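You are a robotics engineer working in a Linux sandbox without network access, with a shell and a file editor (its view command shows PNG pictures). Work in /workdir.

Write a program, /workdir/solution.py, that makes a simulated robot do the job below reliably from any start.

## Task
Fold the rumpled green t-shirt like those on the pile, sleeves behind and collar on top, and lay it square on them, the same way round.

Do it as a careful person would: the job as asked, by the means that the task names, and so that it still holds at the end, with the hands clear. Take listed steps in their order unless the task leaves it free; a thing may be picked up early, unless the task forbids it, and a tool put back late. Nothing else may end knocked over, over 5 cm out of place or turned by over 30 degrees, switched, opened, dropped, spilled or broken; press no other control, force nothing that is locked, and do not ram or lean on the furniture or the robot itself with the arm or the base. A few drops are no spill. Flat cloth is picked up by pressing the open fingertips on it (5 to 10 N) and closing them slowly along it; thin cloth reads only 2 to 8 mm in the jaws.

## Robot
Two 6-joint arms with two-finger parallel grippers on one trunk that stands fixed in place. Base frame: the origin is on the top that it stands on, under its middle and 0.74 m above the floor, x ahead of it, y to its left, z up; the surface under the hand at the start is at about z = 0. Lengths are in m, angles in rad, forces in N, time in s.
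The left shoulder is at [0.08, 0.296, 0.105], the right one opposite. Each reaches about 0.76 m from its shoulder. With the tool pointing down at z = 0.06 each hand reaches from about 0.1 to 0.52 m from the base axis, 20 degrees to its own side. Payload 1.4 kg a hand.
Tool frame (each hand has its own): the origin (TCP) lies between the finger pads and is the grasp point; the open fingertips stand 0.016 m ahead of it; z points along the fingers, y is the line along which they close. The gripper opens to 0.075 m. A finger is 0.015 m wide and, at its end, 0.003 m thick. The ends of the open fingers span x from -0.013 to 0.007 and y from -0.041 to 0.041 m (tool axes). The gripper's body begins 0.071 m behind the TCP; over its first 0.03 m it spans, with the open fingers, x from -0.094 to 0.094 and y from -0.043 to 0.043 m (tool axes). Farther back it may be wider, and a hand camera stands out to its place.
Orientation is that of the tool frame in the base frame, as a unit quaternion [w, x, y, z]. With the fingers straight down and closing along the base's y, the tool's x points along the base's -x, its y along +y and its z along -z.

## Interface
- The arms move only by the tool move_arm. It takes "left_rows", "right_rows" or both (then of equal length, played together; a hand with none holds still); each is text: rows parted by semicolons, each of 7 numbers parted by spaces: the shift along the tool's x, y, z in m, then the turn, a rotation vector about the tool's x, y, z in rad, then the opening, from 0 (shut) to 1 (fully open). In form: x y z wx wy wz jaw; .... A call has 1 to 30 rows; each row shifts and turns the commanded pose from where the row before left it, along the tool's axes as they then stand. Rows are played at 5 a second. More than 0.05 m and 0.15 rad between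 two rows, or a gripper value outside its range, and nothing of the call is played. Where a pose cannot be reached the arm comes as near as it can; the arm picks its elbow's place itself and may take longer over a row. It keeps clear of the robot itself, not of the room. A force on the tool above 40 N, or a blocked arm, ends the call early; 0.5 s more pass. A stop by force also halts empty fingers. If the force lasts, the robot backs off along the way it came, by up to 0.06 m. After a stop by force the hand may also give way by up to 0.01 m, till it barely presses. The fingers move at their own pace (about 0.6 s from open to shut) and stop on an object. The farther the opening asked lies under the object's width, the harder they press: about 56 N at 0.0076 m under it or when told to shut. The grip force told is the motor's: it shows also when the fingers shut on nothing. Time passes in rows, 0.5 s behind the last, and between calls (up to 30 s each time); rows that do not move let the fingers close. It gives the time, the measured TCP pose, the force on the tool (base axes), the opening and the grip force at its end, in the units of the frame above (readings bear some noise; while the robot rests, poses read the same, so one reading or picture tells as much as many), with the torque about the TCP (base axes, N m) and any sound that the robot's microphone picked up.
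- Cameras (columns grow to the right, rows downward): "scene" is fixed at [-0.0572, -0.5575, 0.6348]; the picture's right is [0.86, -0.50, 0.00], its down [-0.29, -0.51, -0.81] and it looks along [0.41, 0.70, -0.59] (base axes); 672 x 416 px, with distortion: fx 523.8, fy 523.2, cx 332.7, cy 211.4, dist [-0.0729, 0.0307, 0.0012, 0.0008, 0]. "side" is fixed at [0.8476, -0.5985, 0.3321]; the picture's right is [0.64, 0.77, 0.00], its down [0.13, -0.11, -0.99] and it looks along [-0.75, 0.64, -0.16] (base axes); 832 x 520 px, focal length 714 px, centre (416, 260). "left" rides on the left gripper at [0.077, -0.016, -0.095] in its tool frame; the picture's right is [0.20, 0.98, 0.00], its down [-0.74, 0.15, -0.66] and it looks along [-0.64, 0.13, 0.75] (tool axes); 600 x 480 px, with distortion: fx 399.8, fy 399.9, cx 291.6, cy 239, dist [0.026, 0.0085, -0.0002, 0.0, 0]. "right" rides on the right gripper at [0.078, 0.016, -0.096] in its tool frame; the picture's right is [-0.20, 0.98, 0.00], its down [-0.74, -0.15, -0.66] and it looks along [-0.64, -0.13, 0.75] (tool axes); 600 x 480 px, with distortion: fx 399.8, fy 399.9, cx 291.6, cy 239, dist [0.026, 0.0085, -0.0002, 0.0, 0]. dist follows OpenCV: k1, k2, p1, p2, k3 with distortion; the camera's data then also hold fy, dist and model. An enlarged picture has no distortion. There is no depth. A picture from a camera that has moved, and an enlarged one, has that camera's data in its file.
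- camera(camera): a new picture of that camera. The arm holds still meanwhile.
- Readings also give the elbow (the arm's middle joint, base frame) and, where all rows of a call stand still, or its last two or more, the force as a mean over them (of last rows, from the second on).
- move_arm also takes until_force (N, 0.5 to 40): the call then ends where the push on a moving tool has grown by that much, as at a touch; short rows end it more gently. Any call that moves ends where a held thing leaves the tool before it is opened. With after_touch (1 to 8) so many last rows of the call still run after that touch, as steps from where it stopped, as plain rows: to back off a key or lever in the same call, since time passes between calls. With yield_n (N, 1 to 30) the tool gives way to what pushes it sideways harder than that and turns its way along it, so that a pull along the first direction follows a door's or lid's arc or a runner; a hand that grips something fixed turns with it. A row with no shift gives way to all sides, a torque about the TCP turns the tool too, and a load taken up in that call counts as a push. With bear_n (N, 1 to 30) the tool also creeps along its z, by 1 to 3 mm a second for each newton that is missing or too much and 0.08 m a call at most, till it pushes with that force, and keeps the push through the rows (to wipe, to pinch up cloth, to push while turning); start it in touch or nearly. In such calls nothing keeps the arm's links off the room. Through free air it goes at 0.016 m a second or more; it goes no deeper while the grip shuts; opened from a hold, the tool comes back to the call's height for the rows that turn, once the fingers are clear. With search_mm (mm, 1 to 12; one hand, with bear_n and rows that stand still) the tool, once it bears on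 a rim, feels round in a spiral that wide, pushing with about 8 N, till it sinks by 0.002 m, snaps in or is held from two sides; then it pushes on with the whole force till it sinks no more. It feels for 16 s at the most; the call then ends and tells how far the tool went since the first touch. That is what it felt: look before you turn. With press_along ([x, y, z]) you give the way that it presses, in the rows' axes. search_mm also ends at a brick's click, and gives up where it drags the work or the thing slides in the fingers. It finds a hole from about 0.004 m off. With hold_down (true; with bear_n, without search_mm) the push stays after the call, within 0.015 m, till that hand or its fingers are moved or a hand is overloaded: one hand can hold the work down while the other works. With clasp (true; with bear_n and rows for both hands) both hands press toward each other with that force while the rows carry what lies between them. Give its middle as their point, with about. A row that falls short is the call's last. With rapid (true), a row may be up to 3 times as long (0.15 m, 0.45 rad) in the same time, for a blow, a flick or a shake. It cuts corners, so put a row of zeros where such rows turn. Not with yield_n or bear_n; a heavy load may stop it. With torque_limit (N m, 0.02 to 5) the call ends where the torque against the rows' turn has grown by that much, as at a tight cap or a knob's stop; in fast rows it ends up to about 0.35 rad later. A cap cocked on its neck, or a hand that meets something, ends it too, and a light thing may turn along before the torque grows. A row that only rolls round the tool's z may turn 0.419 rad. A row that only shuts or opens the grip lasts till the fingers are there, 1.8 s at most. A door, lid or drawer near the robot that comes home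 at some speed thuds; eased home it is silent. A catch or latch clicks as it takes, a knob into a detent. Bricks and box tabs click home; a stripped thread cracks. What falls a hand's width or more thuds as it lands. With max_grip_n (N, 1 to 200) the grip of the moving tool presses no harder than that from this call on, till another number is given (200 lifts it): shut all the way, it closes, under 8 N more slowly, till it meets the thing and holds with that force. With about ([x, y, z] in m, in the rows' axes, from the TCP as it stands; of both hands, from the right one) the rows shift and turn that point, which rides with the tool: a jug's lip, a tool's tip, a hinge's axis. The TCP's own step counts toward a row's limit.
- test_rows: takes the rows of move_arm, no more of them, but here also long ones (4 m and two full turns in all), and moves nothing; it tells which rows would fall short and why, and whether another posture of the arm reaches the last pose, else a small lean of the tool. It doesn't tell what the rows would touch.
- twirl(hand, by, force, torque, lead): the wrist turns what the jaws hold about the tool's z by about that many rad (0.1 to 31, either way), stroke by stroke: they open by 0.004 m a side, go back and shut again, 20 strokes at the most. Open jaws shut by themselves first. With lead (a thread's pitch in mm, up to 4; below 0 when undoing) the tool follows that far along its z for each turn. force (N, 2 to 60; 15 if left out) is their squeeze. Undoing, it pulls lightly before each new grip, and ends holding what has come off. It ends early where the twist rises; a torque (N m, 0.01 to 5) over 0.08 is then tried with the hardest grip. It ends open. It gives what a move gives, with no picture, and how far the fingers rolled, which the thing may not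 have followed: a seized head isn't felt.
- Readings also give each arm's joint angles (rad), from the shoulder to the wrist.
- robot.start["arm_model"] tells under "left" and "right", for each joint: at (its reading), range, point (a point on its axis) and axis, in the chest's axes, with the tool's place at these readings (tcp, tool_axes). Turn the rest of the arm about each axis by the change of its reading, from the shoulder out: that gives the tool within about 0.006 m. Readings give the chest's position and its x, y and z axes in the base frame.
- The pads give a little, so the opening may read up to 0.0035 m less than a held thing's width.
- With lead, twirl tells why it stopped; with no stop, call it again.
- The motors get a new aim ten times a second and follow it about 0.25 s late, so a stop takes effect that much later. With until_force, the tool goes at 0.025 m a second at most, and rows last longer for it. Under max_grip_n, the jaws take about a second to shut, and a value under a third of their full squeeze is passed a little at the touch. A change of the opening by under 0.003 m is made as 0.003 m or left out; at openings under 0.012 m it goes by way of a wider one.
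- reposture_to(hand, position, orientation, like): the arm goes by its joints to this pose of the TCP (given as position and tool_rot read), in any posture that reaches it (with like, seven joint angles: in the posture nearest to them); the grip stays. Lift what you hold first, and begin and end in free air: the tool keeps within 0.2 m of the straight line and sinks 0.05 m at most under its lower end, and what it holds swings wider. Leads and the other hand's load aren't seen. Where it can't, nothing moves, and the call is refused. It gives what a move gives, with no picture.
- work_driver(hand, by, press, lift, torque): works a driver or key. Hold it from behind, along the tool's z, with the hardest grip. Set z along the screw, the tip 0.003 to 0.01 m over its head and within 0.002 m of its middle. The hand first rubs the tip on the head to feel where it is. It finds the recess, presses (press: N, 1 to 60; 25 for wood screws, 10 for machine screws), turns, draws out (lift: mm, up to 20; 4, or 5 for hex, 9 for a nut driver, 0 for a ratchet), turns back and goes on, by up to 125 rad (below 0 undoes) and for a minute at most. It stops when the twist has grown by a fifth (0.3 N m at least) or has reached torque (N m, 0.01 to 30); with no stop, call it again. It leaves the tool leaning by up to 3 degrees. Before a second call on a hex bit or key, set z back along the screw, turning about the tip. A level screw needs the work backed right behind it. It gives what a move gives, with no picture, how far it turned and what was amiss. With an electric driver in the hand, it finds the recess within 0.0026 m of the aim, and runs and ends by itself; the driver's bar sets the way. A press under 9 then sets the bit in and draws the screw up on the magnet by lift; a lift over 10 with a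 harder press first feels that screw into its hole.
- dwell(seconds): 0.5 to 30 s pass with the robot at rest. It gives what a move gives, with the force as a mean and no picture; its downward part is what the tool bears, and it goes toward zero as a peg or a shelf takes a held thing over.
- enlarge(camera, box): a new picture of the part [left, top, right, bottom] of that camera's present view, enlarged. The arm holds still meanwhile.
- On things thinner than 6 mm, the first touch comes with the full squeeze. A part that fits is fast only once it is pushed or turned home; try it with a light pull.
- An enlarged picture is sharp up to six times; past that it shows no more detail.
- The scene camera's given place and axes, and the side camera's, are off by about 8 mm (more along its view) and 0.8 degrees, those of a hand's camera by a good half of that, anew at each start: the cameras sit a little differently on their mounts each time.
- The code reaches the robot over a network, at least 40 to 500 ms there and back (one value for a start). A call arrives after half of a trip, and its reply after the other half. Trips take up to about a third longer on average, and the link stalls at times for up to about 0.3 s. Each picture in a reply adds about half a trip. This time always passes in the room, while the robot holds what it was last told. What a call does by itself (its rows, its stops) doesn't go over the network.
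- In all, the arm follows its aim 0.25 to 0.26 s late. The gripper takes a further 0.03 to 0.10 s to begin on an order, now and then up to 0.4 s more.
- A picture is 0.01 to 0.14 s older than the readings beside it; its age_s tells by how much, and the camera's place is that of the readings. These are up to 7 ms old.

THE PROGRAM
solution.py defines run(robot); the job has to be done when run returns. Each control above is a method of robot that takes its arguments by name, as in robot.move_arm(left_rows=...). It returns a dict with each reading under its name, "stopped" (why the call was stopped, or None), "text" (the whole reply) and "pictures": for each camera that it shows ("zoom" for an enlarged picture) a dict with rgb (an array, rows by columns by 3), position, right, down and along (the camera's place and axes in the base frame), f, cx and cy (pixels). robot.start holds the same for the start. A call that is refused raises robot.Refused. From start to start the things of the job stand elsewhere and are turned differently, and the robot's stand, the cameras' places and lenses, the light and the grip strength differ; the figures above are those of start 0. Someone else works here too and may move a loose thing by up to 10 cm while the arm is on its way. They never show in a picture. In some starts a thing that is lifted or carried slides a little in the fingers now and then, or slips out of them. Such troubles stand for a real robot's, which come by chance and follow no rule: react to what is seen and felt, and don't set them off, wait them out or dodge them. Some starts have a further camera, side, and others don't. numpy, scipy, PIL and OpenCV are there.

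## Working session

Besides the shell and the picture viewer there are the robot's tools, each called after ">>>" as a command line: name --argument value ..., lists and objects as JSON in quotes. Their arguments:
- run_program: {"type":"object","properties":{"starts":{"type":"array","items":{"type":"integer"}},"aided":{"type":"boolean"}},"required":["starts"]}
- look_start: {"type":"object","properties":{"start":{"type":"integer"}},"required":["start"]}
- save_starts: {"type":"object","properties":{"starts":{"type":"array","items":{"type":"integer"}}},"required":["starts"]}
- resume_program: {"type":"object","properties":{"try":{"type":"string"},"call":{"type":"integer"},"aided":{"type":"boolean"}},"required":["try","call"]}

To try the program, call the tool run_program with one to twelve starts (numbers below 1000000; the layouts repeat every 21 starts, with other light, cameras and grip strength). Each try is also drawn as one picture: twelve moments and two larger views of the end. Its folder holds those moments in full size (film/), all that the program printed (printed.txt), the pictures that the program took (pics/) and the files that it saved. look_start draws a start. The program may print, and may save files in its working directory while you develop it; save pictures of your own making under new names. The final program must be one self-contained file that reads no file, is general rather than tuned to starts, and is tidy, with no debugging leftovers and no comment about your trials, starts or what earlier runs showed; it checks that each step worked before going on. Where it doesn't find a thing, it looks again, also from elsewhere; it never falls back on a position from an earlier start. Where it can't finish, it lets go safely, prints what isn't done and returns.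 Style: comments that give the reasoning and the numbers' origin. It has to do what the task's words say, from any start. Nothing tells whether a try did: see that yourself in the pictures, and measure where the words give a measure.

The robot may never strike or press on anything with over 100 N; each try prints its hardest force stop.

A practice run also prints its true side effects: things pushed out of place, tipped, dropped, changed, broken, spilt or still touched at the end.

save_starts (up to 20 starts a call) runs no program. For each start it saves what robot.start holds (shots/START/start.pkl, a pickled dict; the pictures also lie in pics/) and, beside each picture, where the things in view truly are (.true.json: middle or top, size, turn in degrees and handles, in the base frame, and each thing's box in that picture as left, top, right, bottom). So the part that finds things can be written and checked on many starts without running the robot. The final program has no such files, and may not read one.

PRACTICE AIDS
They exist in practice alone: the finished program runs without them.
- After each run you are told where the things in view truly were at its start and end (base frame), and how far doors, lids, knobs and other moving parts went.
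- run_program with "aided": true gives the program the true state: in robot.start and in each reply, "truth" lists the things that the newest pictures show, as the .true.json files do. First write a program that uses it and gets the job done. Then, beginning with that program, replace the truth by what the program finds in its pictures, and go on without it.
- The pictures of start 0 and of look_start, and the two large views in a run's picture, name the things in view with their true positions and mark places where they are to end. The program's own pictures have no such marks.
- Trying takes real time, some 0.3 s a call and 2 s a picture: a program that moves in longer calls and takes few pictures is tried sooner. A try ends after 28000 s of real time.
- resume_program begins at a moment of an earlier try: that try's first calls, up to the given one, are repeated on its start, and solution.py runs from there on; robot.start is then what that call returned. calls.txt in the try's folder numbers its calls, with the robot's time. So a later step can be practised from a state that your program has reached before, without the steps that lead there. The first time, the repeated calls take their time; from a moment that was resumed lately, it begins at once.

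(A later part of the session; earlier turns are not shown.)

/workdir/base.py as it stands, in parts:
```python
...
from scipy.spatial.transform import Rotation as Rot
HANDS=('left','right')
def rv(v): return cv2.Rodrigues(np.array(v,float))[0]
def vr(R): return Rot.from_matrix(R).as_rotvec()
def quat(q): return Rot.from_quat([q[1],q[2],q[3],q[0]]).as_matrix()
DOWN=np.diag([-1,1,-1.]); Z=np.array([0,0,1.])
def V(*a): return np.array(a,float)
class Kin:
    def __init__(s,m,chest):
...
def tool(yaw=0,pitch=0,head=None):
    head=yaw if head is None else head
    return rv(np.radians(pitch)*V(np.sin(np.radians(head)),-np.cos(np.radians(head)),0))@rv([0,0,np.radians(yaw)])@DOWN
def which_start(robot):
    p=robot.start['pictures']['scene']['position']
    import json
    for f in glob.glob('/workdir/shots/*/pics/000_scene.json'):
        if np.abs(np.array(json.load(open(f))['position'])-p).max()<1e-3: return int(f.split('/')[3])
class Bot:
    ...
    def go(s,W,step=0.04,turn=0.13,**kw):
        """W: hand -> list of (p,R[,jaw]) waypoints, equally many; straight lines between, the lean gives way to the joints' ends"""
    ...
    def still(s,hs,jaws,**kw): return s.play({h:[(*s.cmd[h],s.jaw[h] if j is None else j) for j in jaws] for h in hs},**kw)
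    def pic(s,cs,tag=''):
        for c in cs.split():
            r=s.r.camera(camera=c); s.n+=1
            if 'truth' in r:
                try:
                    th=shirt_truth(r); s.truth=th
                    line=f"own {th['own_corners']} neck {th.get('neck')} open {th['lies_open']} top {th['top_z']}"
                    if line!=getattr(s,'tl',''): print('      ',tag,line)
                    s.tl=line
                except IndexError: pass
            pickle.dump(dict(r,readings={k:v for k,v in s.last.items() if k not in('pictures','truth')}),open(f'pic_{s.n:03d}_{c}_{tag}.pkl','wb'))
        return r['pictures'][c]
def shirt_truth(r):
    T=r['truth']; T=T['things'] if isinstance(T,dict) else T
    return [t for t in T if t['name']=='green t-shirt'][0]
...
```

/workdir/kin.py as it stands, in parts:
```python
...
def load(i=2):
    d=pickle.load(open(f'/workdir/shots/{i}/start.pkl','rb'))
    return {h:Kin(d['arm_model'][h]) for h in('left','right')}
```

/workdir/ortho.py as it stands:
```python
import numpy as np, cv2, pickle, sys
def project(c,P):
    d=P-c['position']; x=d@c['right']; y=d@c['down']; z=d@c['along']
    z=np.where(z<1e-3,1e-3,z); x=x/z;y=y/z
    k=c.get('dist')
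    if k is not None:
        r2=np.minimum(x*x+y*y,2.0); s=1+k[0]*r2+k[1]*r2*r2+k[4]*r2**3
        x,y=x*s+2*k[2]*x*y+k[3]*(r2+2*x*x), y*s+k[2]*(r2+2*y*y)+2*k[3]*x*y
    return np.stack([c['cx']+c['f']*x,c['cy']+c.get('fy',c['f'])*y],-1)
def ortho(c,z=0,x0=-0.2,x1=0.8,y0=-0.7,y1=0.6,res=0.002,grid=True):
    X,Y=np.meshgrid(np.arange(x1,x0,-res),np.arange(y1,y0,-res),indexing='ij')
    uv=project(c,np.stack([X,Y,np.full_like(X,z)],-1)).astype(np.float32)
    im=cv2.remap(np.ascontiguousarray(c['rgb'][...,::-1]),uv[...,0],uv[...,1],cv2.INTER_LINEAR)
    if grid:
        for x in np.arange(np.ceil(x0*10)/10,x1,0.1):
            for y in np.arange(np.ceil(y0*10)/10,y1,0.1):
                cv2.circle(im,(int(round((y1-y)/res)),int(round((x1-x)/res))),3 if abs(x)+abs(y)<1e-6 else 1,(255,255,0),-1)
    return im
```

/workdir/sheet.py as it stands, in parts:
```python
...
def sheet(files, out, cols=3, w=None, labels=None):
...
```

>>> run_program --starts '[19,0,10]' --aided true

```text
start 19: the program ran to its end; ended at 26 s after 20 calls; force stops 0; side effects: none; picture: runs/006_start19/film.png
truly, at the start (base frame, m): green t-shirt middle [0.3, 0.038, 0.009], its own corners (two of the hem, then the upper outer ends) [[0.129, 0.14, 0.002], [0.202, -0.089, 0.002], [0.341, -0.167, 0.002], [0.37, 0.263, 0.003]], the middle of its top edge [0.471, 0.017, 0.002], 64% lying open; folded green t-shirt middle [0.298, -0.417, 0.031], turned -89.0 degrees; folded green t-shirt middle [0.309, -0.424, 0.01], turned -91.0 degrees
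truly, at the end (base frame, m): green t-shirt middle [0.3, 0.038, 0.009], its own corners (two of the hem, then the upper outer ends) [[0.129, 0.14, 0.002], [0.202, -0.089, 0.002], [0.341, -0.167, 0.002], [0.37, 0.263, 0.002]], the middle of its top edge [0.471, 0.017, 0.002], 64% lying open
0, 0.0], 'right': [0.0, 3.0]}
[1] real 2 clock 3.1 rows 12  
     l [0.426 0.149 0.036] err [ 1. -1.  6.] [-1. -1.  1.] F [0.0, -0.1, 1.8] gap 0.052 0.2
     r [ 0.418 -0.071  0.032] err [-0.  2.  2.] [ 1. -0. -0.] F [3.2, 2.1, 1.9] gap 0.052 0.1
       above own [[0.129, 0.14, 0.002], [0.202, -0.089, 0.002], [0.341, -0.167, 0.002], [0.37, 0.263, 0.003]] neck [0.471, 0.017, 0.002] open 0.64 top 0.051
[4] real 15 clock 7.2 rows 6 {'bear_n': 7} 
     l [0.426 0.15  0.018] err [  1.  -0. -12.] [-1. -1.  0.] F [2.9, -2.4, 7.5] gap 0.0 41.8
     r [ 0.418 -0.07   0.015] err [ -0.   2. -15.] [ 1. -0. -0.] F [1.0, 0.0, 5.3] gap 0.0 41.6
[7] real 6 clock 8.9 rows 13  
     l [0.42  0.15  0.066] err [  60.   -2. -404.] [-5. 70.  7.] F [0.5, -0.1, -0.9] gap 0.0 41.6
     r [ 0.405 -0.077  0.098] err [  45.   36. -371.] [ 11.  64. -16.] F [3.6, 2.9, 0.9] gap 0.0 42.0
     >> left hand out of reach, approached as far as the arm can: row 3 (row 3: the arm would meet the other arm; short by 0.029 m and 0.087 rad)
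       hang own [[0.129, 0.14, 0.002], [0.202, -0.089, 0.002], [0.341, -0.167, 0.002], [0.37, 0.263, 0.002]] neck [0.471, 0.017, 0.002] open 0.64 top 0.051
   ik gave way (mm,deg) {'left': [0.0, 0.0], 'right': [0.0, 2.0]}
[10] real 2 clock 12.3 rows 11  
     l [0.51  0.153 0.481] err [-10.   0.  11.] [-1. -1. -0.] F [-3.2, 2.9, -6.1] gap 0.0 42.2
     r [ 0.521 -0.105  0.462] err [ 1.  8. -8.] [-1.  1.  1.] F [0.7, -0.1, -0.8] gap 0.0 42.3
[13] real 3 clock 17.0 rows 23  
     l [0.272 0.152 0.126] err [122.  -0.  92.] [  0. -14.   0.] F [1.5, -2.1, 0.7] gap 0.0 42.4
     r [ 0.264 -0.115  0.116] err [114.  -2.  81.] [ -0. -12.   1.] F [1.5, 0.6, 1.0] gap 0.0 42.2
     >> left hand out of reach, approached as far as the arm can: row 18 (row 18: the arm would meet the other arm; short by 0.011 m and 0.017 rad)
[16] real 1 clock 18.7 rows 1  
     l [0.27  0.152 0.125] err [-1. -0. -1.] [-0.  0. -0.] F [0.4, -0.3, -0.4] gap 0.0452 0.1
     r [ 0.262 -0.114  0.116] err [-2.  1. -1.] [0. 0. 0.] F [1.2, 1.6, 0.5] gap 0.0445 0.0
[17] real 1 clock 19.9 rows 3  
     l [0.27  0.156 0.243] err [-2.  3. -3.] [ 0.  0. -0.] F [-0.9, 3.3, -4.4] gap 0.0452 0.0
     r [ 0.261 -0.117  0.234] err [-3. -3. -2.] [0. 0. 0.] F [-0.7, -2.7, -3.5] gap 0.0445 0.2
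[18] real 2 clock 25.4 rows 24  
     l [0.235 0.249 0.307] err [-1.  2. -2.] [ 0.  0. -1.] F [-0.5, 0.4, -0.2] gap 0.0749 0.0
     r [ 0.242 -0.121  0.406] err [-0. -1. -4.] [-1.  1.  0.] F [-0.3, 1.7, -2.3] gap 0.0749 0.0

start 0: the program ran to its end; ended at 29 s after 20 calls; force stops 0; side effects: none; picture: runs/006_start0/film.png
truly, at the start (base frame, m): green t-shirt middle [0.252, 0.024, 0.009], its own corners (two of the hem, then the upper outer ends) [[0.054, 0.009, 0.002], [0.245, -0.136, 0.002], [0.403, -0.12, 0.002], [0.18, 0.248, 0.003]], the middle of its top edge [0.404, 0.105, 0.002], 64% lying open; folded green t-shirt middle [0.506, -0.296, 0.031], turned -44.0 degrees; folded green t-shirt middle [0.519, -0.294, 0.01], turned -46.0 degrees
truly, at the end (base frame, m): green t-shirt middle [0.254, 0.023, 0.008], its own corners (two of the hem, then the upper outer ends) [[0.054, 0.009, 0.002], [0.244, -0.137, 0.002], [0.414, -0.121, 0.002], [0.18, 0.249, 0.002]], the middle of its top edge [0.404, 0.105, 0.002], 64% lying open
[1] real 2 clock 3.7 rows 15  
     l [0.238 0.212 0.032] err [ 0. -2.  3.] [-0. -1.  0.] F [1.0, 0.3, 0.7] gap 0.054 0.0
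     r [ 0.411 -0.052  0.03 ] err [ 3.  1. -0.] [ 0. -0. -0.] F [1.7, 1.8, 0.3] gap 0.054 0.2
       above own [[0.054, 0.009, 0.002], [0.245, -0.136, 0.002], [0.403, -0.12, 0.002], [0.18, 0.248, 0.003]] neck [0.404, 0.105, 0.002] open 0.64 top 0.051
[4] real 13 clock 7.6 rows 6 {'bear_n': 7} 
     l [0.237 0.212 0.017] err [ -1.  -2. -13.] [-0. -0.  0.] F [1.7, -0.3, 8.1] gap 0.0 43.1
     r [ 0.412 -0.052  0.019] err [  3.   1. -11.] [ 1. -1. -0.] F [2.8, 3.2, 5.5] gap 0.0 43.1
       pinch own [[0.054, 0.009, 0.002], [0.244, -0.137, 0.002], [0.416, -0.12, 0.002], [0.181, 0.248, 0.003]] neck [0.404, 0.105, 0.002] open 0.64 top 0.05
[7] real 6 clock 12.2 rows 16  
     l [0.362 0.202 0.458] err [  3.   0. -12.] [-0.  1. -0.] F [0.6, 1.0, -2.5] gap 0.0 43.2
     r [ 0.364 -0.156  0.452] err [  4.   6. -18.] [-1.  2. -0.] F [-1.9, -2.8, -6.8] gap 0.0 42.6
       hang own [[0.054, 0.009, 0.002], [0.244, -0.137, 0.002], [0.414, -0.121, 0.002], [0.18, 0.249, 0.002]] neck [0.404, 0.105, 0.002] open 0.64 top 0.05
[10] real 1 clock 14.5 rows 5  
     l [0.519 0.201 0.46 ] err [ -1.  -1. -10.] [-0.  1. -0.] F [-3.6, 0.5, -4.5] gap 0.0 43.1
     r [ 0.523 -0.154  0.454] err [  3.   7. -16.] [-1.  1. -0.] F [-5.8, -3.0, -7.8] gap 0.0 43.2
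[13] real 3 clock 19.9 rows 23  
     l [0.206 0.205 0.056] err [55.  3. 21.] [ 0. -6. -0.] F [1.6, -0.1, 1.5] gap 0.0 42.8
     r [ 0.201 -0.162  0.05 ] err [51. -0. 15.] [-1. -5. -0.] F [-0.1, -1.5, 0.8] gap 0.0 43.3
     >> left hand out of reach, approached as far as the arm can: row 21 (row 21: the arm would meet the robot's body; short by 0.006 m and 0.0 rad)
[16] real 1 clock 21.6 rows 1  
     l [0.205 0.204 0.056] err [-1. -0. -0.] [-0.  0. -0.] F [1.6, -1.7, 1.1] gap 0.0454 0.1
     r [ 0.2   -0.162  0.049] err [-1.  0. -1.] [-0.  0.  0.] F [0.8, 1.0, 0.7] gap 0.0448 0.0
[17] real 1 clock 22.9 rows 3  
     l [0.204 0.203 0.173] err [-1. -2. -3.] [ 0.  0. -0.] F [0.6, 2.5, -2.8] gap 0.0454 0.1
     r [ 0.201 -0.165  0.164] err [ 0. -3. -6.] [-0.  0.  0.] F [0.7, -0.8, -1.7] gap 0.0448 0.0
[18] real 3 clock 28.4 rows 24  
     l [0.236 0.245 0.306] err [ 0. -3. -2.] [ 0.  0. -0.] F [0.7, -0.7, -1.0] gap 0.0751 0.2
     r [ 0.244 -0.12   0.406] err [ 1.  0. -4.] [-1.  0.  1.] F [-0.3, 2.2, -3.3] gap 0.0748 0.0

start 10: the program ran to its end; ended at 30 s after 20 calls; force stops 0; side effects: none; picture: runs/006_start10/film.png
truly, at the start (base frame, m): green t-shirt middle [0.291, 0.029, 0.009], its own corners (two of the hem, then the upper outer ends) [[0.136, 0.155, 0.002], [0.176, -0.082, 0.002], [0.302, -0.179, 0.002], [0.392, 0.242, 0.003]], the middle of its top edge [0.457, -0.016, 0.002], 64% lying open; folded green t-shirt middle [0.298, -0.417, 0.031], turned -89.0 degrees; folded green t-shirt middle [0.309, -0.424, 0.01], turned -91.0 degrees
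truly, at the end (base frame, m): green t-shirt middle [0.291, 0.029, 0.009], its own corners (two of the hem, then the upper outer ends) [[0.136, 0.155, 0.002], [0.176, -0.082, 0.002], [0.301, -0.18, 0.002], [0.391, 0.242, 0.002]], the middle of its top edge [0.457, -0.016, 0.002], 64% lying open
[1] real 2 clock 3.8 rows 13  
     l [0.394 0.221 0.034] err [-1.  0.  5.] [-1. -1.  0.] F [0.4, 0.3, 0.5] gap 0.052 0.1
     r [ 0.318 -0.164  0.033] err [-1. -0.  3.] [ 1. -0. -0.] F [1.0, -0.4, 1.3] gap 0.052 0.1
       above own [[0.136, 0.155, 0.002], [0.176, -0.082, 0.002], [0.302, -0.179, 0.002], [0.392, 0.242, 0.003]] neck [0.457, -0.016, 0.002] open 0.64 top 0.051
[4] real 13 clock 7.9 rows 6 {'bear_n': 7} 
     l [0.395 0.221 0.017] err [ -0.  -0. -13.] [-1. -1.  0.] F [0.3, -1.4, 6.4] gap 0.0 41.9
     r [ 0.317 -0.165  0.018] err [ -1.  -1. -12.] [ 0. -0. -0.] F [1.8, 0.9, 8.7] gap 0.0 42.6
       pinch own [[0.136, 0.155, 0.002], [0.176, -0.082, 0.002], [0.302, -0.18, 0.001], [0.392, 0.242, 0.001]] neck [0.457, -0.016, 0.002] open 0.64 top 0.051
[7] real 7 clock 12.3 rows 14  
     l [0.364 0.237 0.459] err [  4.  -4. -11.] [ 1.  1. -0.] F [1.9, -0.5, 4.4] gap 0.0 42.4
     r [ 0.366 -0.196  0.45 ] err [  6.   5. -20.] [-1.  2.  0.] F [-0.1, -0.1, -1.9] gap 0.0 41.7
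       hang own [[0.136, 0.155, 0.002], [0.176, -0.082, 0.002], [0.301, -0.18, 0.002], [0.391, 0.242, 0.002]] neck [0.457, -0.016, 0.002] open 0.64 top 0.051
[10] real 1 clock 14.7 rows 5  
     l [0.52  0.237 0.456] err [  0.  -4. -14.] [1. 1. 0.] F [-1.1, -0.7, -2.3] gap 0.0 42.7
     r [ 0.522 -0.198  0.455] err [  2.   3. -15.] [-1.  1. -0.] F [-4.2, -0.8, -6.4] gap 0.0 42.0
[13] real 3 clock 20.3 rows 23  
     l [0.202 0.24  0.052] err [52. -0. 17.] [ 0. -5.  0.] F [1.5, 0.5, 1.4] gap 0.0 42.4
     r [ 0.209 -0.198  0.06 ] err [59.  3. 24.] [-0. -6.  2.] F [4.9, 1.3, 5.0] gap 0.0 41.9
     >> right hand out of reach, approached as far as the arm can: row 21 (row 21: the arm would meet the robot's body; short by 0.008 m and 0.017 rad)
[16] real 1 clock 22.3 rows 1  
     l [0.201 0.241 0.051] err [-1.  1. -1.] [0. 0. 0.] F [0.5, -1.1, 0.4] gap 0.0445 0.0
     r [ 0.209 -0.198  0.06 ] err [ 0. -0.  0.] [0. 0. 0.] F [4.2, 3.0, 3.5] gap 0.0445 0.0
[17] real 1 clock 23.6 rows 3  
     l [0.2   0.244 0.169] err [-2.  4. -4.] [ 1.  1. -0.] F [-0.3, 1.6, -3.0] gap 0.0445 0.0
     r [ 0.208 -0.203  0.172] err [-2. -5. -7.] [-0.  1. -1.] F [-0.4, -2.0, -2.1] gap 0.0445 0.1
[18] real 2 clock 29.2 rows 24  
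     l [0.236 0.248 0.304] err [ 1.  1. -5.] [ 1.  1. -0.] F [0.8, -1.4, -0.4] gap 0.0745 0.1
     r [ 0.247 -0.125  0.405] err [ 5. -6. -5.] [-0.  1. -1.] F [-1.2, 1.8, -2.9] gap 0.0745 0.1
```

```bash
cd /workdir; cat > show.py <<'E'
import sys,glob,pickle,re
from ortho import *; from sheet import sheet
# usage: show.py runs(n = last n, or comma list) mode pattern cols
a=sys.argv[1]; allr=sorted(glob.glob('runs/*'))
runs=allr[-int(a):] if len(a)<3 else [glob.glob(f'runs/{x}*')[0] for x in a.split(',')]
mode=sys.argv[2] if len(sys.argv)>2 else 'r'
pat=sys.argv[3] if len(sys.argv)>3 else ''
ims=[];lab=[]
for run in runs:
  for f in sorted(glob.glob(run+'/pic_*.pkl')):
    if not re.search(pat,f.split('/')[-1]): continue
    r=pickle.load(open(f,'rb')); name=run[5:].replace('start','s')+' '+f.split('/')[-1][4:-4]
    for c,p in r['pictures'].items():
        if 'r' in mode: ims.append(np.ascontiguousarray(p['rgb'][...,::-1])); lab.append(name)
        if 'o' in mode:
            x1,y1,res=0.7,0.4,0.0015
            o=ortho(p,0.003,-0.02,x1,-0.5,y1,res)
            T=r.get('truth'); T=T['things'] if isinstance(T,dict) else (T or [])
            for t in T:
                for q in t.get('own_corners',[])+([t['neck']] if 'neck' in t else []): cv2.circle(o,(int((y1-q[1])/res),int((x1-q[0])/res)),3,(0,0,255),-1)
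            ims.append(o); lab.append(name)
cols=int(sys.argv[4]) if len(sys.argv)>4 else 4
W=int(sys.argv[5]) if len(sys.argv)>5 else 1600
sheet(ims,'v/a.png',cols,min(700,W//cols),lab); print(runs,len(ims))
E
python3 show.py 3 r 'left_pinch|side_hang2|scene_hang_|scene_laid|right_top' 4; R=$(ls -d runs/* | tail -3|head -1); cat $R/printed.txt | cut -c1-200
```

```text
['runs/006_start0', 'runs/006_start10', 'runs/006_start19'] 12
[1] real 2 clock 3.7 rows 15  
     l [0.238 0.212 0.032] err [ 0. -2.  3.] [-0. -1.  0.] F [1.0, 0.3, 0.7] gap 0.054 0.0
     r [ 0.411 -0.052  0.03 ] err [ 3.  1. -0.] [ 0. -0. -0.] F [1.7, 1.8, 0.3] gap 0.054 0.2
       above own [[0.054, 0.009, 0.002], [0.245, -0.136, 0.002], [0.403, -0.12, 0.002], [0.18, 0.248, 0.003]] neck [0.404, 0.105, 0.002] open 0.64 top 0.051
[4] real 13 clock 7.6 rows 6 {'bear_n': 7} 
     l [0.237 0.212 0.017] err [ -1.  -2. -13.] [-0. -0.  0.] F [1.7, -0.3, 8.1] gap 0.0 43.1
     r [ 0.412 -0.052  0.019] err [  3.   1. -11.] [ 1. -1. -0.] F [2.8, 3.2, 5.5] gap 0.0 43.1
       pinch own [[0.054, 0.009, 0.002], [0.244, -0.137, 0.002], [0.416, -0.12, 0.002], [0.181, 0.248, 0.003]] neck [0.404, 0.105, 0.002] open 0.64 top 0.05
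[7] real 6 clock 12.2 rows 16  
     l [0.362 0.202 0.458] err [  3.   0. -12.] [-0.  1. -0.] F [0.6, 1.0, -2.5] gap 0.0 43.2
     r [ 0.364 -0.156  0.452] err [  4.   6. -18.] [-1.  2. -0.] F [-1.9, -2.8, -6.8] gap 0.0 42.6
       hang own [[0.054, 0.009, 0.002], [0.244, -0.137, 0.002], [0.414, -0.121, 0.002], [0.18, 0.249, 0.002]] neck [0.404, 0.105, 0.002] open 0.64 top 0.05
[10] real 1 clock 14.5 rows 5  
     l [0.519 0.201 0.46 ] err [ -1.  -1. -10.] [-0.  1. -0.] F [-3.6, 0.5, -4.5] gap 0.0 43.1
     r [ 0.523 -0.154  0.454] err [  3.   7. -16.] [-1.  1. -0.] F [-5.8, -3.0, -7.8] gap 0.0 43.2
[13] real 3 clock 19.9 rows 23  
     l [0.206 0.205 0.056] err [55.  3. 21.] [ 0. -6. -0.] F [1.6, -0.1, 1.5] gap 0.0 42.8
     r [ 0.201 -0.162  0.05 ] err [51. -0. 15.] [-1. -5. -0.] F [-0.1, -1.5, 0.8] gap 0.0 43.3
     >> left hand out of reach, approached as far as the arm can: row 21 (row 21: the arm would meet the robot's body; short by 0.006 m and 0.0 rad)
[16] real 1 clock 21.6 rows 1  
     l [0.205 0.204 0.056] err [-1. -0. -0.] [-0.  0. -0.] F [1.6, -1.7, 1.1] gap 0.0454 0.1
     r [ 0.2   -0.162  0.049] err [-1.  0. -1.] [-0.  0.  0.] F [0.8, 1.0, 0.7] gap 0.0448 0.0
[17] real 1 clock 22.9 rows 3  
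     l [0.204 0.203 0.173] err [-1. -2. -3.] [ 0.  0. -0.] F [0.6, 2.5, -2.8] gap 0.0454 0.1
     r [ 0.201 -0.165  0.164] err [ 0. -3. -6.] [-0.  0.  0.] F [0.7, -0.8, -1.7] gap 0.0448 0.0
[18] real 3 clock 28.4 rows 24  
     l [0.236 0.245 0.306] err [ 0. -3. -2.] [ 0.  0. -0.] F [0.7, -0.7, -1.0] gap 0.0751 0.2
     r [ 0.244 -0.12   0.406] err [ 1.  0. -4.] [-1.  0.  1.] F [-0.3, 2.2, -3.3] gap 0.0748 0.0
```

View /workdir/v/a.png

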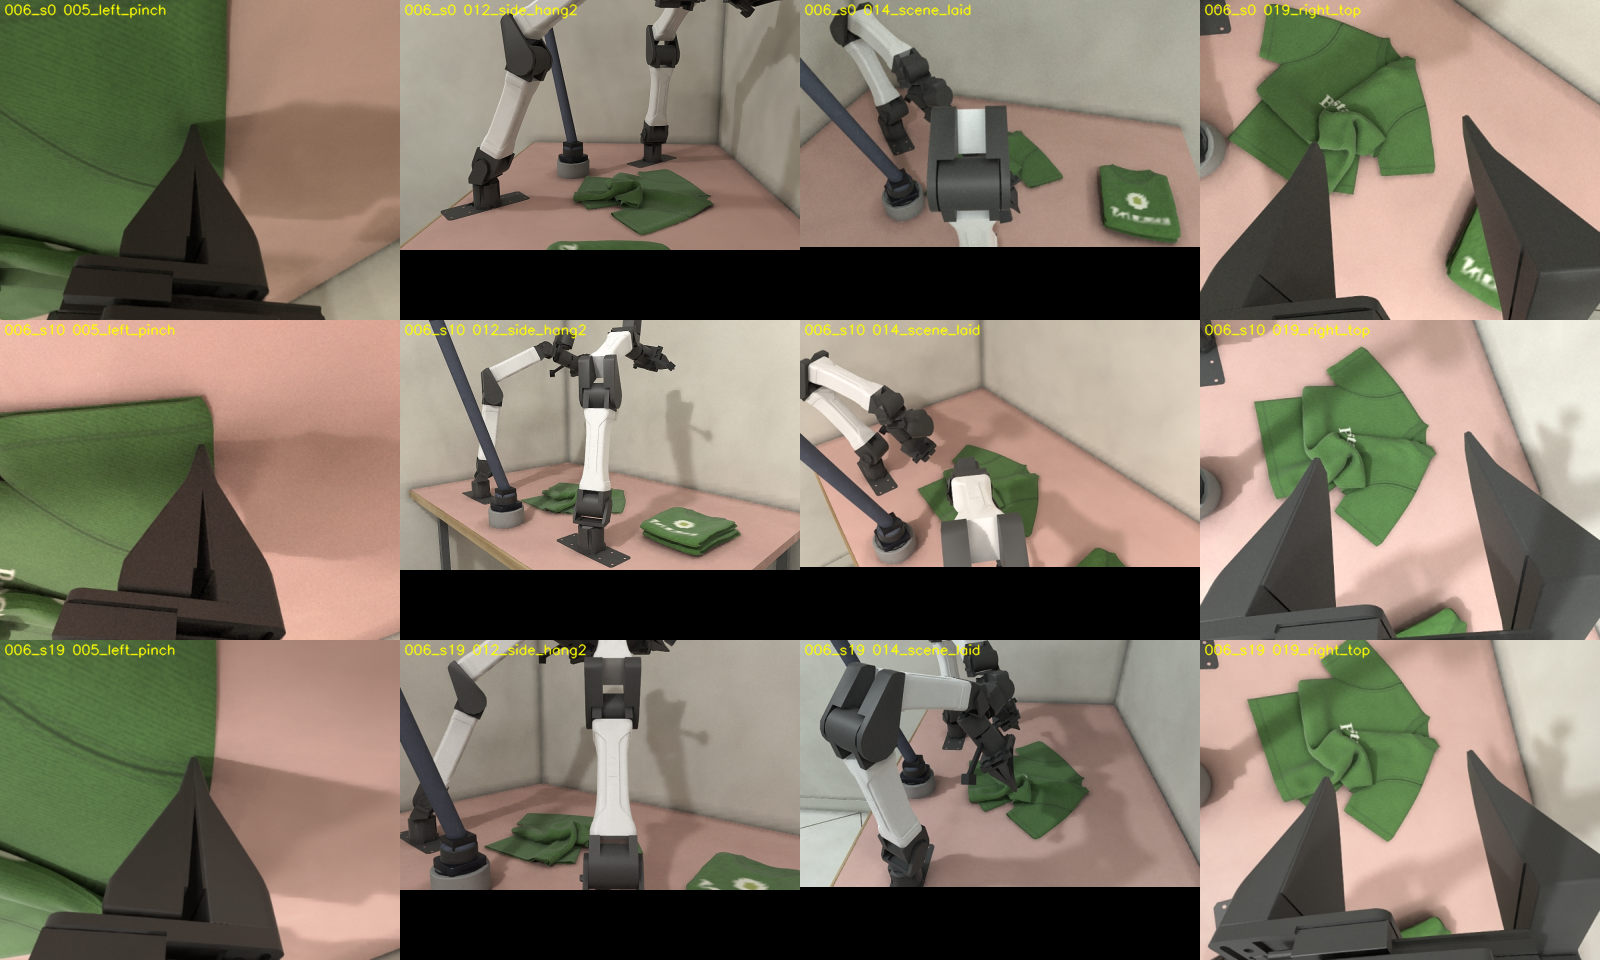

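```bash
cd /workdir; python3 - <<'E'
s=open('base.py').read()
s=s.replace("HANDS=('left','right')\n","""HANDS=('left','right')
say=print
_LOG=[]
def print(*a):
    if not _LOG: _LOG.append(open('log.txt','w'))
    say(*a,file=_LOG[0],flush=True)
""",1)
open('base.py','w').write(s)
E
cat > e5.py <<'E'
def run(robot):
    b=Bot(robot); k=which_start(robot)
    t=shirt_truth(robot.start)
    c=np.array(t['centre']);n=np.array(t['neck']); a=np.arctan2(n[1]-c[1],n[0]-c[0]); A=rv([0,0,a]); c[2]=0
    O=np.array(t['own_corners'])*[1,1,0]; n[2]=0
    NL=c+A@[0.175,0.04,0]; NR=c+A@[0.185,-0.01,0]
    a=np.degrees(a)
    op,nr,F=[(1,1,7),(1,3,7),(1,6,7),(0.6,1,7),(0.6,3,7),(0.6,6,7),(0.6,3,4),(0.6,3,12),(0.4,2,7),(0.4,4,10),(1,3,12),(0.6,1,12)][k%12]
    out=[]
    for trial,inset in enumerate([0.045,0.005]):
        f=0.7
        G={'left':NL+(O[3]-NL)*f-A@[inset,0,0],'right':NR+(O[2]-NR)*f-A@[inset,0,0]}
        Rg={'left':tool(a-90+25,0),'right':tool(a+90-25,0)}
        b.go({h:[(G[h]+[0,0,0.08],Rg[h],op),(G[h]+[0,0,0.028],Rg[h])] for h in HANDS})
        t0=b.last['clock']
        b.still(HANDS,[op]*7,bear_n=F)
        b.pic('left right','touch')
        b.still(HANDS,list(np.linspace(op,0,nr+1)[1:]),bear_n=F)
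        st=bool(b.last['stopped'])
        if st: b.still(HANDS,[0])
        t1=b.last['clock']
        b.pic('left right','pinch')
        b.go({h:[(G[h]+[0,0,0.09],None)] for h in HANDS},step=0.03)
        b.pic('left right','lift')
        out.append((inset,round(t1-t0,1),st,[b.last[h+'_finger_gap'] for h in HANDS],[p[2] for p in b.truth['own_corners'][:1:-1]]))
        b.go({h:[(G[h]+[0,0,0.03],None),(G[h]+[0,0,0.03],None,op),(G[h]+[0,0,0.03],None,op)] for h in HANDS},step=0.03)
        b.pic('scene','rel')
        O=np.array(b.truth['own_corners'])*[1,1,0]
    say(op,nr,F,out)
E
cat base.py e5.py > solution.py
```

```text
(no output)
```

>>> run_program --starts '[0,1,2,3,4,5,6,7,8,9,10,11]' --aided true

```text
start 0: the program ran to its end; ended at 27 s after 24 calls; force stops 0; side effects: promo tee is still touched; picture: runs/007_start0/film.png
truly, at the start (base frame, m): green t-shirt middle [0.252, 0.024, 0.009], its own corners (two of the hem, then the upper outer ends) [[0.054, 0.009, 0.002], [0.245, -0.136, 0.002], [0.403, -0.12, 0.002], [0.18, 0.248, 0.003]], the middle of its top edge [0.404, 0.105, 0.002], 64% lying open; folded green t-shirt middle [0.506, -0.296, 0.031], turned -44.0 degrees; folded green t-shirt middle [0.519, -0.294, 0.01], turned -46.0 degrees
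truly, at the end (base frame, m): green t-shirt middle [0.268, 0.037, 0.01], its own corners (two of the hem, then the upper outer ends) [[0.046, 0.021, 0.002], [0.236, -0.139, 0.002], [0.387, -0.13, 0.001], [0.213, 0.276, 0.001]], the middle of its top edge [0.388, 0.116, 0.002], 63% lying open; folded green t-shirt middle [0.506, -0.296, 0.031], turned -44.0 degrees; folded green t-shirt middle [0.519, -0.294, 0.01], turned -46.0 degrees
1 1 7 [(0.045, 8.2, False, [0.0057, 0.0041], [0.044, 0.051]), (0.005, 4.8, False, [0.0032, 0.0041], [0.059, 0.052])]

start 1: the program ran to its end; ended at 17 s after 24 calls; force stops 0; side effects: none; picture: runs/007_start1/film.png
truly, at the start (base frame, m): green t-shirt middle [0.238, 0.058, 0.009], its own corners (two of the hem, then the upper outer ends) [[0.043, 0.021, 0.002], [0.248, -0.102, 0.002], [0.404, -0.069, 0.002], [0.142, 0.273, 0.003]], the middle of its top edge [0.38, 0.155, 0.002], 63% lying open; folded green t-shirt middle [0.506, -0.296, 0.031], turned -44.0 degrees; folded green t-shirt middle [0.519, -0.294, 0.01], turned -46.0 degrees
truly, at the end (base frame, m): green t-shirt middle [0.238, 0.058, 0.009], its own corners (two of the hem, then the upper outer ends) [[0.043, 0.021, 0.002], [0.248, -0.102, 0.002], [0.404, -0.069, 0.002], [0.142, 0.273, 0.003]], the middle of its top edge [0.38, 0.155, 0.002], 63% lying open; folded green t-shirt middle [0.506, -0.296, 0.031], turned -44.0 degrees; folded green t-shirt middle [0.519, -0.294, 0.01], turned -46.0 degrees
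1 3 7 [(0.045, 3.7, False, [0.0, 0.0], [0.003, 0.002]), (0.005, 4.0, False, [0.0, 0.0], [0.003, 0.002])]

start 2: the program ran to its end; ended at 36 s after 24 calls; force stops 0; side effects: promo tee is still touched; picture: runs/007_start2/film.png
truly, at the start (base frame, m): green t-shirt middle [0.291, -0.058, 0.009], its own corners (two of the hem, then the upper outer ends) [[0.174, 0.104, 0.002], [0.151, -0.135, 0.002], [0.247, -0.262, 0.002], [0.444, 0.121, 0.003]], the middle of its top edge [0.44, -0.145, 0.002], 63% lying open; folded green t-shirt middle [0.248, -0.467, 0.031], turned -89.0 degrees; folded green t-shirt middle [0.259, -0.474, 0.01], turned -91.0 degrees
truly, at the end (base frame, m): green t-shirt middle [0.306, -0.068, 0.009], its own corners (two of the hem, then the upper outer ends) [[0.18, 0.113, 0.002], [0.145, -0.13, 0.002], [0.264, -0.287, 0.001], [0.455, 0.117, 0.003]], the middle of its top edge [0.46, -0.132, 0.002], 67% lying open; folded green t-shirt middle [0.248, -0.467, 0.031], turned -89.0 degrees; folded green t-shirt middle [0.259, -0.474, 0.01], turned -91.0 degrees
1 6 7 [(0.045, 11.2, False, [0.0042, 0.0042], [0.046, 0.059]), (0.005, 10.4, False, [0.0048, 0.0042], [0.036, 0.052])]

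start 3: the program ran to its end; ended at 36 s after 24 calls; force stops 0; side effects: promo tee is still touched; picture: runs/007_start3/film.png
truly, at the start (base frame, m): green t-shirt middle [0.274, -0.023, 0.009], its own corners (two of the hem, then the upper outer ends) [[0.162, 0.141, 0.002], [0.131, -0.097, 0.002], [0.224, -0.226, 0.002], [0.432, 0.151, 0.003]], the middle of its top edge [0.42, -0.115, 0.002], 64% lying open; folded green t-shirt middle [0.298, -0.417, 0.031], turned -89.0 degrees; folded green t-shirt middle [0.309, -0.424, 0.01], turned -91.0 degrees
truly, at the end (base frame, m): green t-shirt middle [0.283, -0.032, 0.009], its own corners (two of the hem, then the upper outer ends) [[0.165, 0.146, 0.002], [0.125, -0.095, 0.002], [0.221, -0.228, 0.007], [0.442, 0.151, 0.009]], the middle of its top edge [0.409, -0.092, 0.009], 62% lying open; folded green t-shirt middle [0.298, -0.417, 0.031], turned -89.0 degrees
0.6 1 7 [(0.045, 9.0, False, [0.0037, 0.003], [0.04, 0.067]), (0.005, 9.2, False, [0.0044, 0.0033], [0.042, 0.051])]

start 4: the program ran to its end; ended at 39 s after 24 calls; force stops 0; side effects: promo tee is still touched; picture: runs/007_start4/film.png
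truly, at the start (base frame, m): green t-shirt middle [0.243, 0.03, 0.009], its own corners (two of the hem, then the upper outer ends) [[0.047, 0.069, 0.002], [0.193, -0.122, 0.002], [0.349, -0.15, 0.002], [0.233, 0.265, 0.003]], the middle of its top edge [0.41, 0.068, 0.002], 63% lying open; folded green t-shirt middle [0.541, -0.331, 0.031], turned -44.0 degrees; folded green t-shirt middle [0.554, -0.329, 0.01], turned -46.0 degrees
truly, at the end (base frame, m): green t-shirt middle [0.254, 0.035, 0.009], its own corners (two of the hem, then the upper outer ends) [[0.046, 0.076, 0.002], [0.189, -0.123, 0.002], [0.337, -0.15, 0.007], [0.238, 0.283, 0.001]], the middle of its top edge [0.413, 0.094, 0.002], 66% lying open; folded green t-shirt middle [0.541, -0.331, 0.031], turned -44.0 degrees; folded green t-shirt middle [0.554, -0.329, 0.01], turned -46.0 degrees
0.6 3 7 [(0.045, 13.4, False, [0.003, 0.0056], [0.055, 0.046]), (0.005, 9.3, False, [0.003, 0.0033], [0.048, 0.05])]

start 5: the program ran to its end; ended at 27 s after 24 calls; force stops 0; side effects: promo tee is still touched; picture: runs/007_start5/film.png
truly, at the start (base frame, m): green t-shirt middle [0.228, -0.015, 0.009], its own corners (two of the hem, then the upper outer ends) [[0.035, -0.062, 0.002], [0.247, -0.174, 0.002], [0.401, -0.133, 0.002], [0.121, 0.195, 0.003]], the middle of its top edge [0.365, 0.09, 0.002], 64% lying open; folded green t-shirt middle [0.506, -0.296, 0.031], turned -44.0 degrees; folded green t-shirt middle [0.519, -0.294, 0.01], turned -46.0 degrees
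truly, at the end (base frame, m): green t-shirt middle [0.236, -0.006, 0.009], its own corners (two of the hem, then the upper outer ends) [[0.031, -0.056, 0.002], [0.244, -0.176, 0.002], [0.429, -0.113, 0.013], [0.112, 0.199, 0.016]], the middle of its top edge [0.34, 0.104, 0.004], 63% lying open; folded green t-shirt middle [0.506, -0.296, 0.031], turned -44.0 degrees; folded green t-shirt middle [0.519, -0.294, 0.01], turned -46.0 degrees
0.6 6 7 [(0.045, 6.3, False, [0.0032, 0.0022], [0.056, 0.028]), (0.005, 5.1, False, [0.0032, 0.0032], [0.054, 0.043])]

start 6: the program ran to its end; ended at 44 s after 24 calls; force stops 0; side effects: promo tee is still touched; picture: runs/007_start6/film.png
truly, at the start (base frame, m): green t-shirt middle [0.289, 0.022, 0.009], its own corners (two of the hem, then the upper outer ends) [[0.09, 0.015, 0.002], [0.275, -0.137, 0.002], [0.434, -0.128, 0.002], [0.226, 0.249, 0.003]], the middle of its top edge [0.444, 0.097, 0.002], 64% lying open; folded green t-shirt middle [0.506, -0.296, 0.031], turned -44.0 degrees; folded green t-shirt middle [0.519, -0.294, 0.01], turned -46.0 degrees
truly, at the end (base frame, m): green t-shirt middle [0.299, 0.029, 0.009], its own corners (two of the hem, then the upper outer ends) [[0.088, 0.02, 0.002], [0.273, -0.139, 0.002], [0.438, -0.125, 0.023], [0.228, 0.266, 0.002]], the middle of its top edge [0.404, 0.099, 0.002], 62% lying open; folded green t-shirt middle [0.506, -0.296, 0.031], turned -44.0 degrees; folded green t-shirt middle [0.519, -0.294, 0.01], turned -46.0 degrees
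0.6 3 4 [(0.045, 10.0, False, [0.0042, 0.0034], [0.055, 0.058]), (0.005, 14.8, False, [0.0029, 0.0032], [0.04, 0.061])]

start 7: the program ran to its end; ended at 39 s after 24 calls; force stops 0; side effects: promo tee is still touched; picture: runs/007_start7/film.png
truly, at the start (base frame, m): green t-shirt middle [0.238, 0.024, 0.009], its own corners (two of the hem, then the upper outer ends) [[0.043, 0.065, 0.002], [0.187, -0.127, 0.002], [0.343, -0.156, 0.002], [0.231, 0.26, 0.003]], the middle of its top edge [0.407, 0.06, 0.002], 64% lying open; folded green t-shirt middle [0.506, -0.296, 0.031], turned -44.0 degrees; folded green t-shirt middle [0.519, -0.294, 0.01], turned -46.0 degrees
truly, at the end (base frame, m): green t-shirt middle [0.25, 0.029, 0.008], its own corners (two of the hem, then the upper outer ends) [[0.042, 0.071, 0.002], [0.184, -0.128, 0.002], [0.376, -0.149, 0.003], [0.241, 0.268, 0.002]], the middle of its top edge [0.415, 0.09, 0.002], 67% lying open; folded green t-shirt middle [0.506, -0.296, 0.031], turned -44.0 degrees; folded green t-shirt middle [0.519, -0.294, 0.01], turned -46.0 degrees
0.6 3 12 [(0.045, 9.8, False, [0.0038, 0.0032], [0.056, 0.045]), (0.005, 14.3, False, [0.0024, 0.0042], [0.04, 0.027])]

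start 8: the program ran to its end; ended at 28 s after 24 calls; force stops 0; side effects: promo tee is still touched; picture: runs/007_start8/film.png
truly, at the start (base frame, m): green t-shirt middle [0.244, -0.036, 0.009], its own corners (two of the hem, then the upper outer ends) [[0.055, -0.098, 0.002], [0.275, -0.193, 0.002], [0.425, -0.14, 0.002], [0.119, 0.164, 0.003]], the middle of its top edge [0.371, 0.08, 0.002], 64% lying open; folded green t-shirt middle [0.506, -0.296, 0.031], turned -44.0 degrees; folded green t-shirt middle [0.519, -0.294, 0.01], turned -46.0 degrees
truly, at the end (base frame, m): green t-shirt middle [0.245, -0.029, 0.008], its own corners (two of the hem, then the upper outer ends) [[0.051, -0.094, 0.002], [0.273, -0.195, 0.002], [0.436, -0.128, 0.002], [0.11, 0.175, 0.005]], the middle of its top edge [0.357, 0.104, 0.002], 67% lying open; folded green t-shirt middle [0.506, -0.296, 0.031], turned -44.0 degrees; folded green t-shirt middle [0.519, -0.294, 0.01], turned -46.0 degrees
0.4 2 7 [(0.045, 8.3, False, [0.0041, 0.0029], [0.038, 0.031]), (0.005, 8.3, False, [0.0036, 0.0036], [0.041, 0.057])]

start 9: the program ran to its end; ended at 25 s after 24 calls; force stops 0; side effects: promo tee is still touched; picture: runs/007_start9/film.png
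truly, at the start (base frame, m): green t-shirt middle [0.221, -0.092, 0.009], its own corners (two of the hem, then the upper outer ends) [[0.087, 0.056, 0.002], [0.09, -0.184, 0.002], [0.199, -0.3, 0.002], [0.354, 0.102, 0.003]], the middle of its top edge [0.378, -0.162, 0.002], 64% lying open; folded green t-shirt middle [0.198, -0.517, 0.031], turned -89.0 degrees; folded green t-shirt middle [0.209, -0.524, 0.01], turned -91.0 degrees
truly, at the end (base frame, m): green t-shirt middle [0.229, -0.095, 0.009], its own corners (two of the hem, then the upper outer ends) [[0.089, 0.061, 0.002], [0.087, -0.183, 0.002], [0.189, -0.29, 0.007], [0.361, 0.097, 0.003]], the middle of its top edge [0.39, -0.147, 0.002], 63% lying open; folded green t-shirt middle [0.198, -0.517, 0.031], turned -89.0 degrees; folded green t-shirt middle [0.209, -0.524, 0.01], turned -91.0 degrees
0.4 4 10 [(0.045, 5.1, False, [0.0029, 0.0024], [0.024, 0.043]), (0.005, 5.3, False, [0.0029, 0.0029], [0.04, 0.046])]

start 10: the program ran to its end; ended at 35 s after 24 calls; force stops 0; side effects: promo tee is still touched; picture: runs/007_start10/film.png
truly, at the start (base frame, m): green t-shirt middle [0.291, 0.029, 0.009], its own corners (two of the hem, then the upper outer ends) [[0.136, 0.155, 0.002], [0.176, -0.082, 0.002], [0.302, -0.179, 0.002], [0.392, 0.242, 0.003]], the middle of its top edge [0.457, -0.016, 0.002], 64% lying open; folded green t-shirt middle [0.298, -0.417, 0.031], turned -89.0 degrees; folded green t-shirt middle [0.309, -0.424, 0.01], turned -91.0 degrees
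truly, at the end (base frame, m): green t-shirt middle [0.308, 0.026, 0.008], its own corners (two of the hem, then the upper outer ends) [[0.139, 0.165, 0.002], [0.169, -0.079, 0.002], [0.33, -0.192, 0.004], [0.414, 0.243, 0.005]], the middle of its top edge [0.479, 0.003, 0.002], 68% lying open; folded green t-shirt middle [0.298, -0.417, 0.031], turned -89.0 degrees; folded green t-shirt middle [0.309, -0.424, 0.01], turned -91.0 degrees
1 3 12 [(0.045, 10.1, False, [0.0061, 0.0043], [0.048, 0.041]), (0.005, 9.8, False, [0.0048, 0.0049], [0.028, 0.04])]

start 11: the program ran to its end; ended at 22 s after 24 calls; force stops 0; side effects: promo tee is still touched; picture: runs/007_start11/film.png
truly, at the start (base frame, m): green t-shirt middle [0.269, -0.09, 0.009], its own corners (two of the hem, then the upper outer ends) [[0.076, -0.136, 0.002], [0.287, -0.249, 0.002], [0.441, -0.209, 0.002], [0.163, 0.12, 0.003]], the middle of its top edge [0.407, 0.014, 0.002], 64% lying open; folded green t-shirt middle [0.541, -0.331, 0.031], turned -44.0 degrees; folded green t-shirt middle [0.554, -0.329, 0.01], turned -46.0 degrees
truly, at the end (base frame, m): green t-shirt middle [0.277, -0.075, 0.009], its own corners (two of the hem, then the upper outer ends) [[0.068, -0.125, 0.002], [0.281, -0.249, 0.002], [0.464, -0.185, 0.018], [0.164, 0.131, 0.017]], the middle of its top edge [0.395, 0.045, 0.002], 66% lying open; folded green t-shirt middle [0.541, -0.331, 0.031], turned -44.0 degrees; folded green t-shirt middle [0.554, -0.329, 0.01], turned -46.0 degrees
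0.6 1 12 [(0.045, 4.2, False, [0.0032, 0.0032], [0.052, 0.038]), (0.005, 4.2, False, [0.0032, 0.0032], [0.029, 0.035])]
```

```bash
cd /workdir; cat runs/007_start4/log.txt | cut -c1-170
```

```text
[1] real 3 clock 3.2 rows 13  
     l [0.243 0.209 0.03 ] err [2. 1. 2.] [-0. -0.  0.] F [-0.3, -1.0, 1.6] gap 0.0451 0.0
     r [ 0.327 -0.096  0.033] err [-1.  0.  5.] [ 1. -0. -0.] F [0.9, 0.4, 1.2] gap 0.0451 0.1
[2] real 10 clock 5.3 rows 7 {'bear_n': 7} 
     l [0.243 0.209 0.019] err [ 2.  1. -9.] [-0. -0.  0.] F [0.8, 0.0, 7.6] gap 0.0451 0.1
     r [ 0.328 -0.096  0.018] err [ -1.   0. -10.] [ 1. -0. -0.] F [2.1, 2.1, 6.9] gap 0.0451 0.0
       touch own [[0.047, 0.069, 0.002], [0.193, -0.122, 0.002], [0.349, -0.15, 0.002], [0.233, 0.265, 0.003]] neck [0.41, 0.068, 0.002] open 0.63 top 0.051
[5] real 132 clock 16.6 rows 3 {'bear_n': 7} 
     l [0.243 0.209 0.019] err [ 0. -0. -0.] [ 0. -0.  0.] F [-0.1, 0.0, 8.9] gap 0.003 60.0
     r [ 0.327 -0.097  0.018] err [-0. -0. -1.] [-0. -0. -0.] F [-0.4, -0.5, 9.1] gap 0.0056 6.0
       pinch own [[0.046, 0.076, 0.002], [0.19, -0.123, 0.002], [0.337, -0.141, 0.006], [0.228, 0.253, 0.009]] neck [0.41, 0.075, 0.002] open 0.59 top 0.05
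[8] real 13 clock 18.2 rows 3  
     l [0.24  0.211 0.079] err [ -1.   3. -11.] [ 1.  1. -0.] F [0.4, 0.6, -2.2] gap 0.003 60.0
     r [ 0.327 -0.097  0.069] err [ -1.  -0. -21.] [-1.  1. -0.] F [-0.6, 0.1, -0.9] gap 0.0056 5.9
       lift own [[0.046, 0.076, 0.002], [0.19, -0.123, 0.002], [0.332, -0.141, 0.046], [0.229, 0.255, 0.055]] neck [0.397, 0.09, 0.002] open 0.58 top 0.078
       lift own [[0.046, 0.076, 0.002], [0.19, -0.123, 0.002], [0.332, -0.141, 0.046], [0.229, 0.255, 0.055]] neck [0.397, 0.09, 0.002] open 0.57 top 0.078
[11] real 34 clock 24.7 rows 4  
     l [0.24  0.209 0.023] err [-1.  1. -7.] [ 0.  0. -0.] F [-0.4, -0.3, 0.3] gap 0.0451 0.0
     r [ 0.328 -0.094  0.021] err [ 0.  2. -9.] [ 0. -0.  0.] F [-0.1, -0.1, 0.1] gap 0.0455 0.0
       rel own [[0.046, 0.076, 0.002], [0.19, -0.123, 0.002], [0.335, -0.148, 0.003], [0.227, 0.269, 0.002]] neck [0.411, 0.091, 0.002] open 0.63 top 0.048
[13] real 7 clock 26.3 rows 4  
     l [0.277 0.219 0.022] err [ 2. -1. -5.] [ 0. -0. -0.] F [1.0, 0.0, 1.2] gap 0.0451 0.0
     r [ 0.356 -0.083  0.019] err [-1.  4. -9.] [-0.  0.  0.] F [0.4, 0.5, 2.1] gap 0.0455 0.1
[14] real 10 clock 28.3 rows 7 {'bear_n': 7} 
     l [0.276 0.219 0.019] err [ 1. -1. -9.] [-0. -0. -0.] F [0.7, -0.4, 8.5] gap 0.0451 0.7
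     r [ 0.356 -0.083  0.019] err [-1.  3. -9.] [-0.  0.  0.] F [1.5, 2.2, 9.0] gap 0.0455 0.2
       touch own [[0.046, 0.076, 0.002], [0.19, -0.123, 0.002], [0.335, -0.148, 0.004], [0.227, 0.271, 0.003]] neck [0.411, 0.091, 0.002] open 0.64 top 0.048
[17] real 32 clock 35.6 rows 3 {'bear_n': 7} 
     l [0.275 0.218 0.019] err [-2. -1. -0.] [-1.  1.  0.] F [0.2, -0.2, 7.9] gap 0.003 60.3
     r [ 0.356 -0.084  0.018] err [-1. -1. -1.] [ 0. -0.  0.] F [0.6, 2.1, 9.1] gap 0.0033 60.2
       pinch own [[0.046, 0.076, 0.002], [0.189, -0.123, 0.002], [0.343, -0.147, 0.011], [0.242, 0.277, 0.009]] neck [0.41, 0.091, 0.002] open 0.62 top 0.048
[20] real 6 clock 37.2 rows 3  
     l [0.274 0.219 0.077] err [ -1.  -0. -13.] [ 1.  1. -0.] F [2.2, -0.6, -1.1] gap 0.003 59.9
     r [ 0.357 -0.089  0.066] err [ -1.  -2. -24.] [-1.  1. -0.] F [-3.1, -2.3, -2.8] gap 0.0033 60.5
       lift own [[0.046, 0.076, 0.002], [0.189, -0.123, 0.002], [0.346, -0.152, 0.05], [0.245, 0.274, 0.047]] neck [0.391, 0.088, 0.003] open 0.58 top 0.078
       lift own [[0.046, 0.076, 0.002], [0.189, -0.123, 0.002], [0.346, -0.152, 0.05], [0.245, 0.274, 0.048]] neck [0.391, 0.088, 0.003] open 0.58 top 0.078
[23] real 7 clock 39.1 rows 4  
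     l [0.277 0.22  0.023] err [ 1.  0. -7.] [ 0.  0. -0.] F [-1.4, -0.5, 1.4] gap 0.0451 0.2
     r [ 0.359 -0.086  0.019] err [  2.   1. -11.] [-0. -0. -0.] F [-0.9, -0.9, 1.5] gap 0.0448 0.1
       rel own [[0.046, 0.076, 0.002], [0.189, -0.123, 0.002], [0.337, -0.15, 0.007], [0.238, 0.283, 0.001]] neck [0.413, 0.094, 0.002] open 0.66 top 0.048
```

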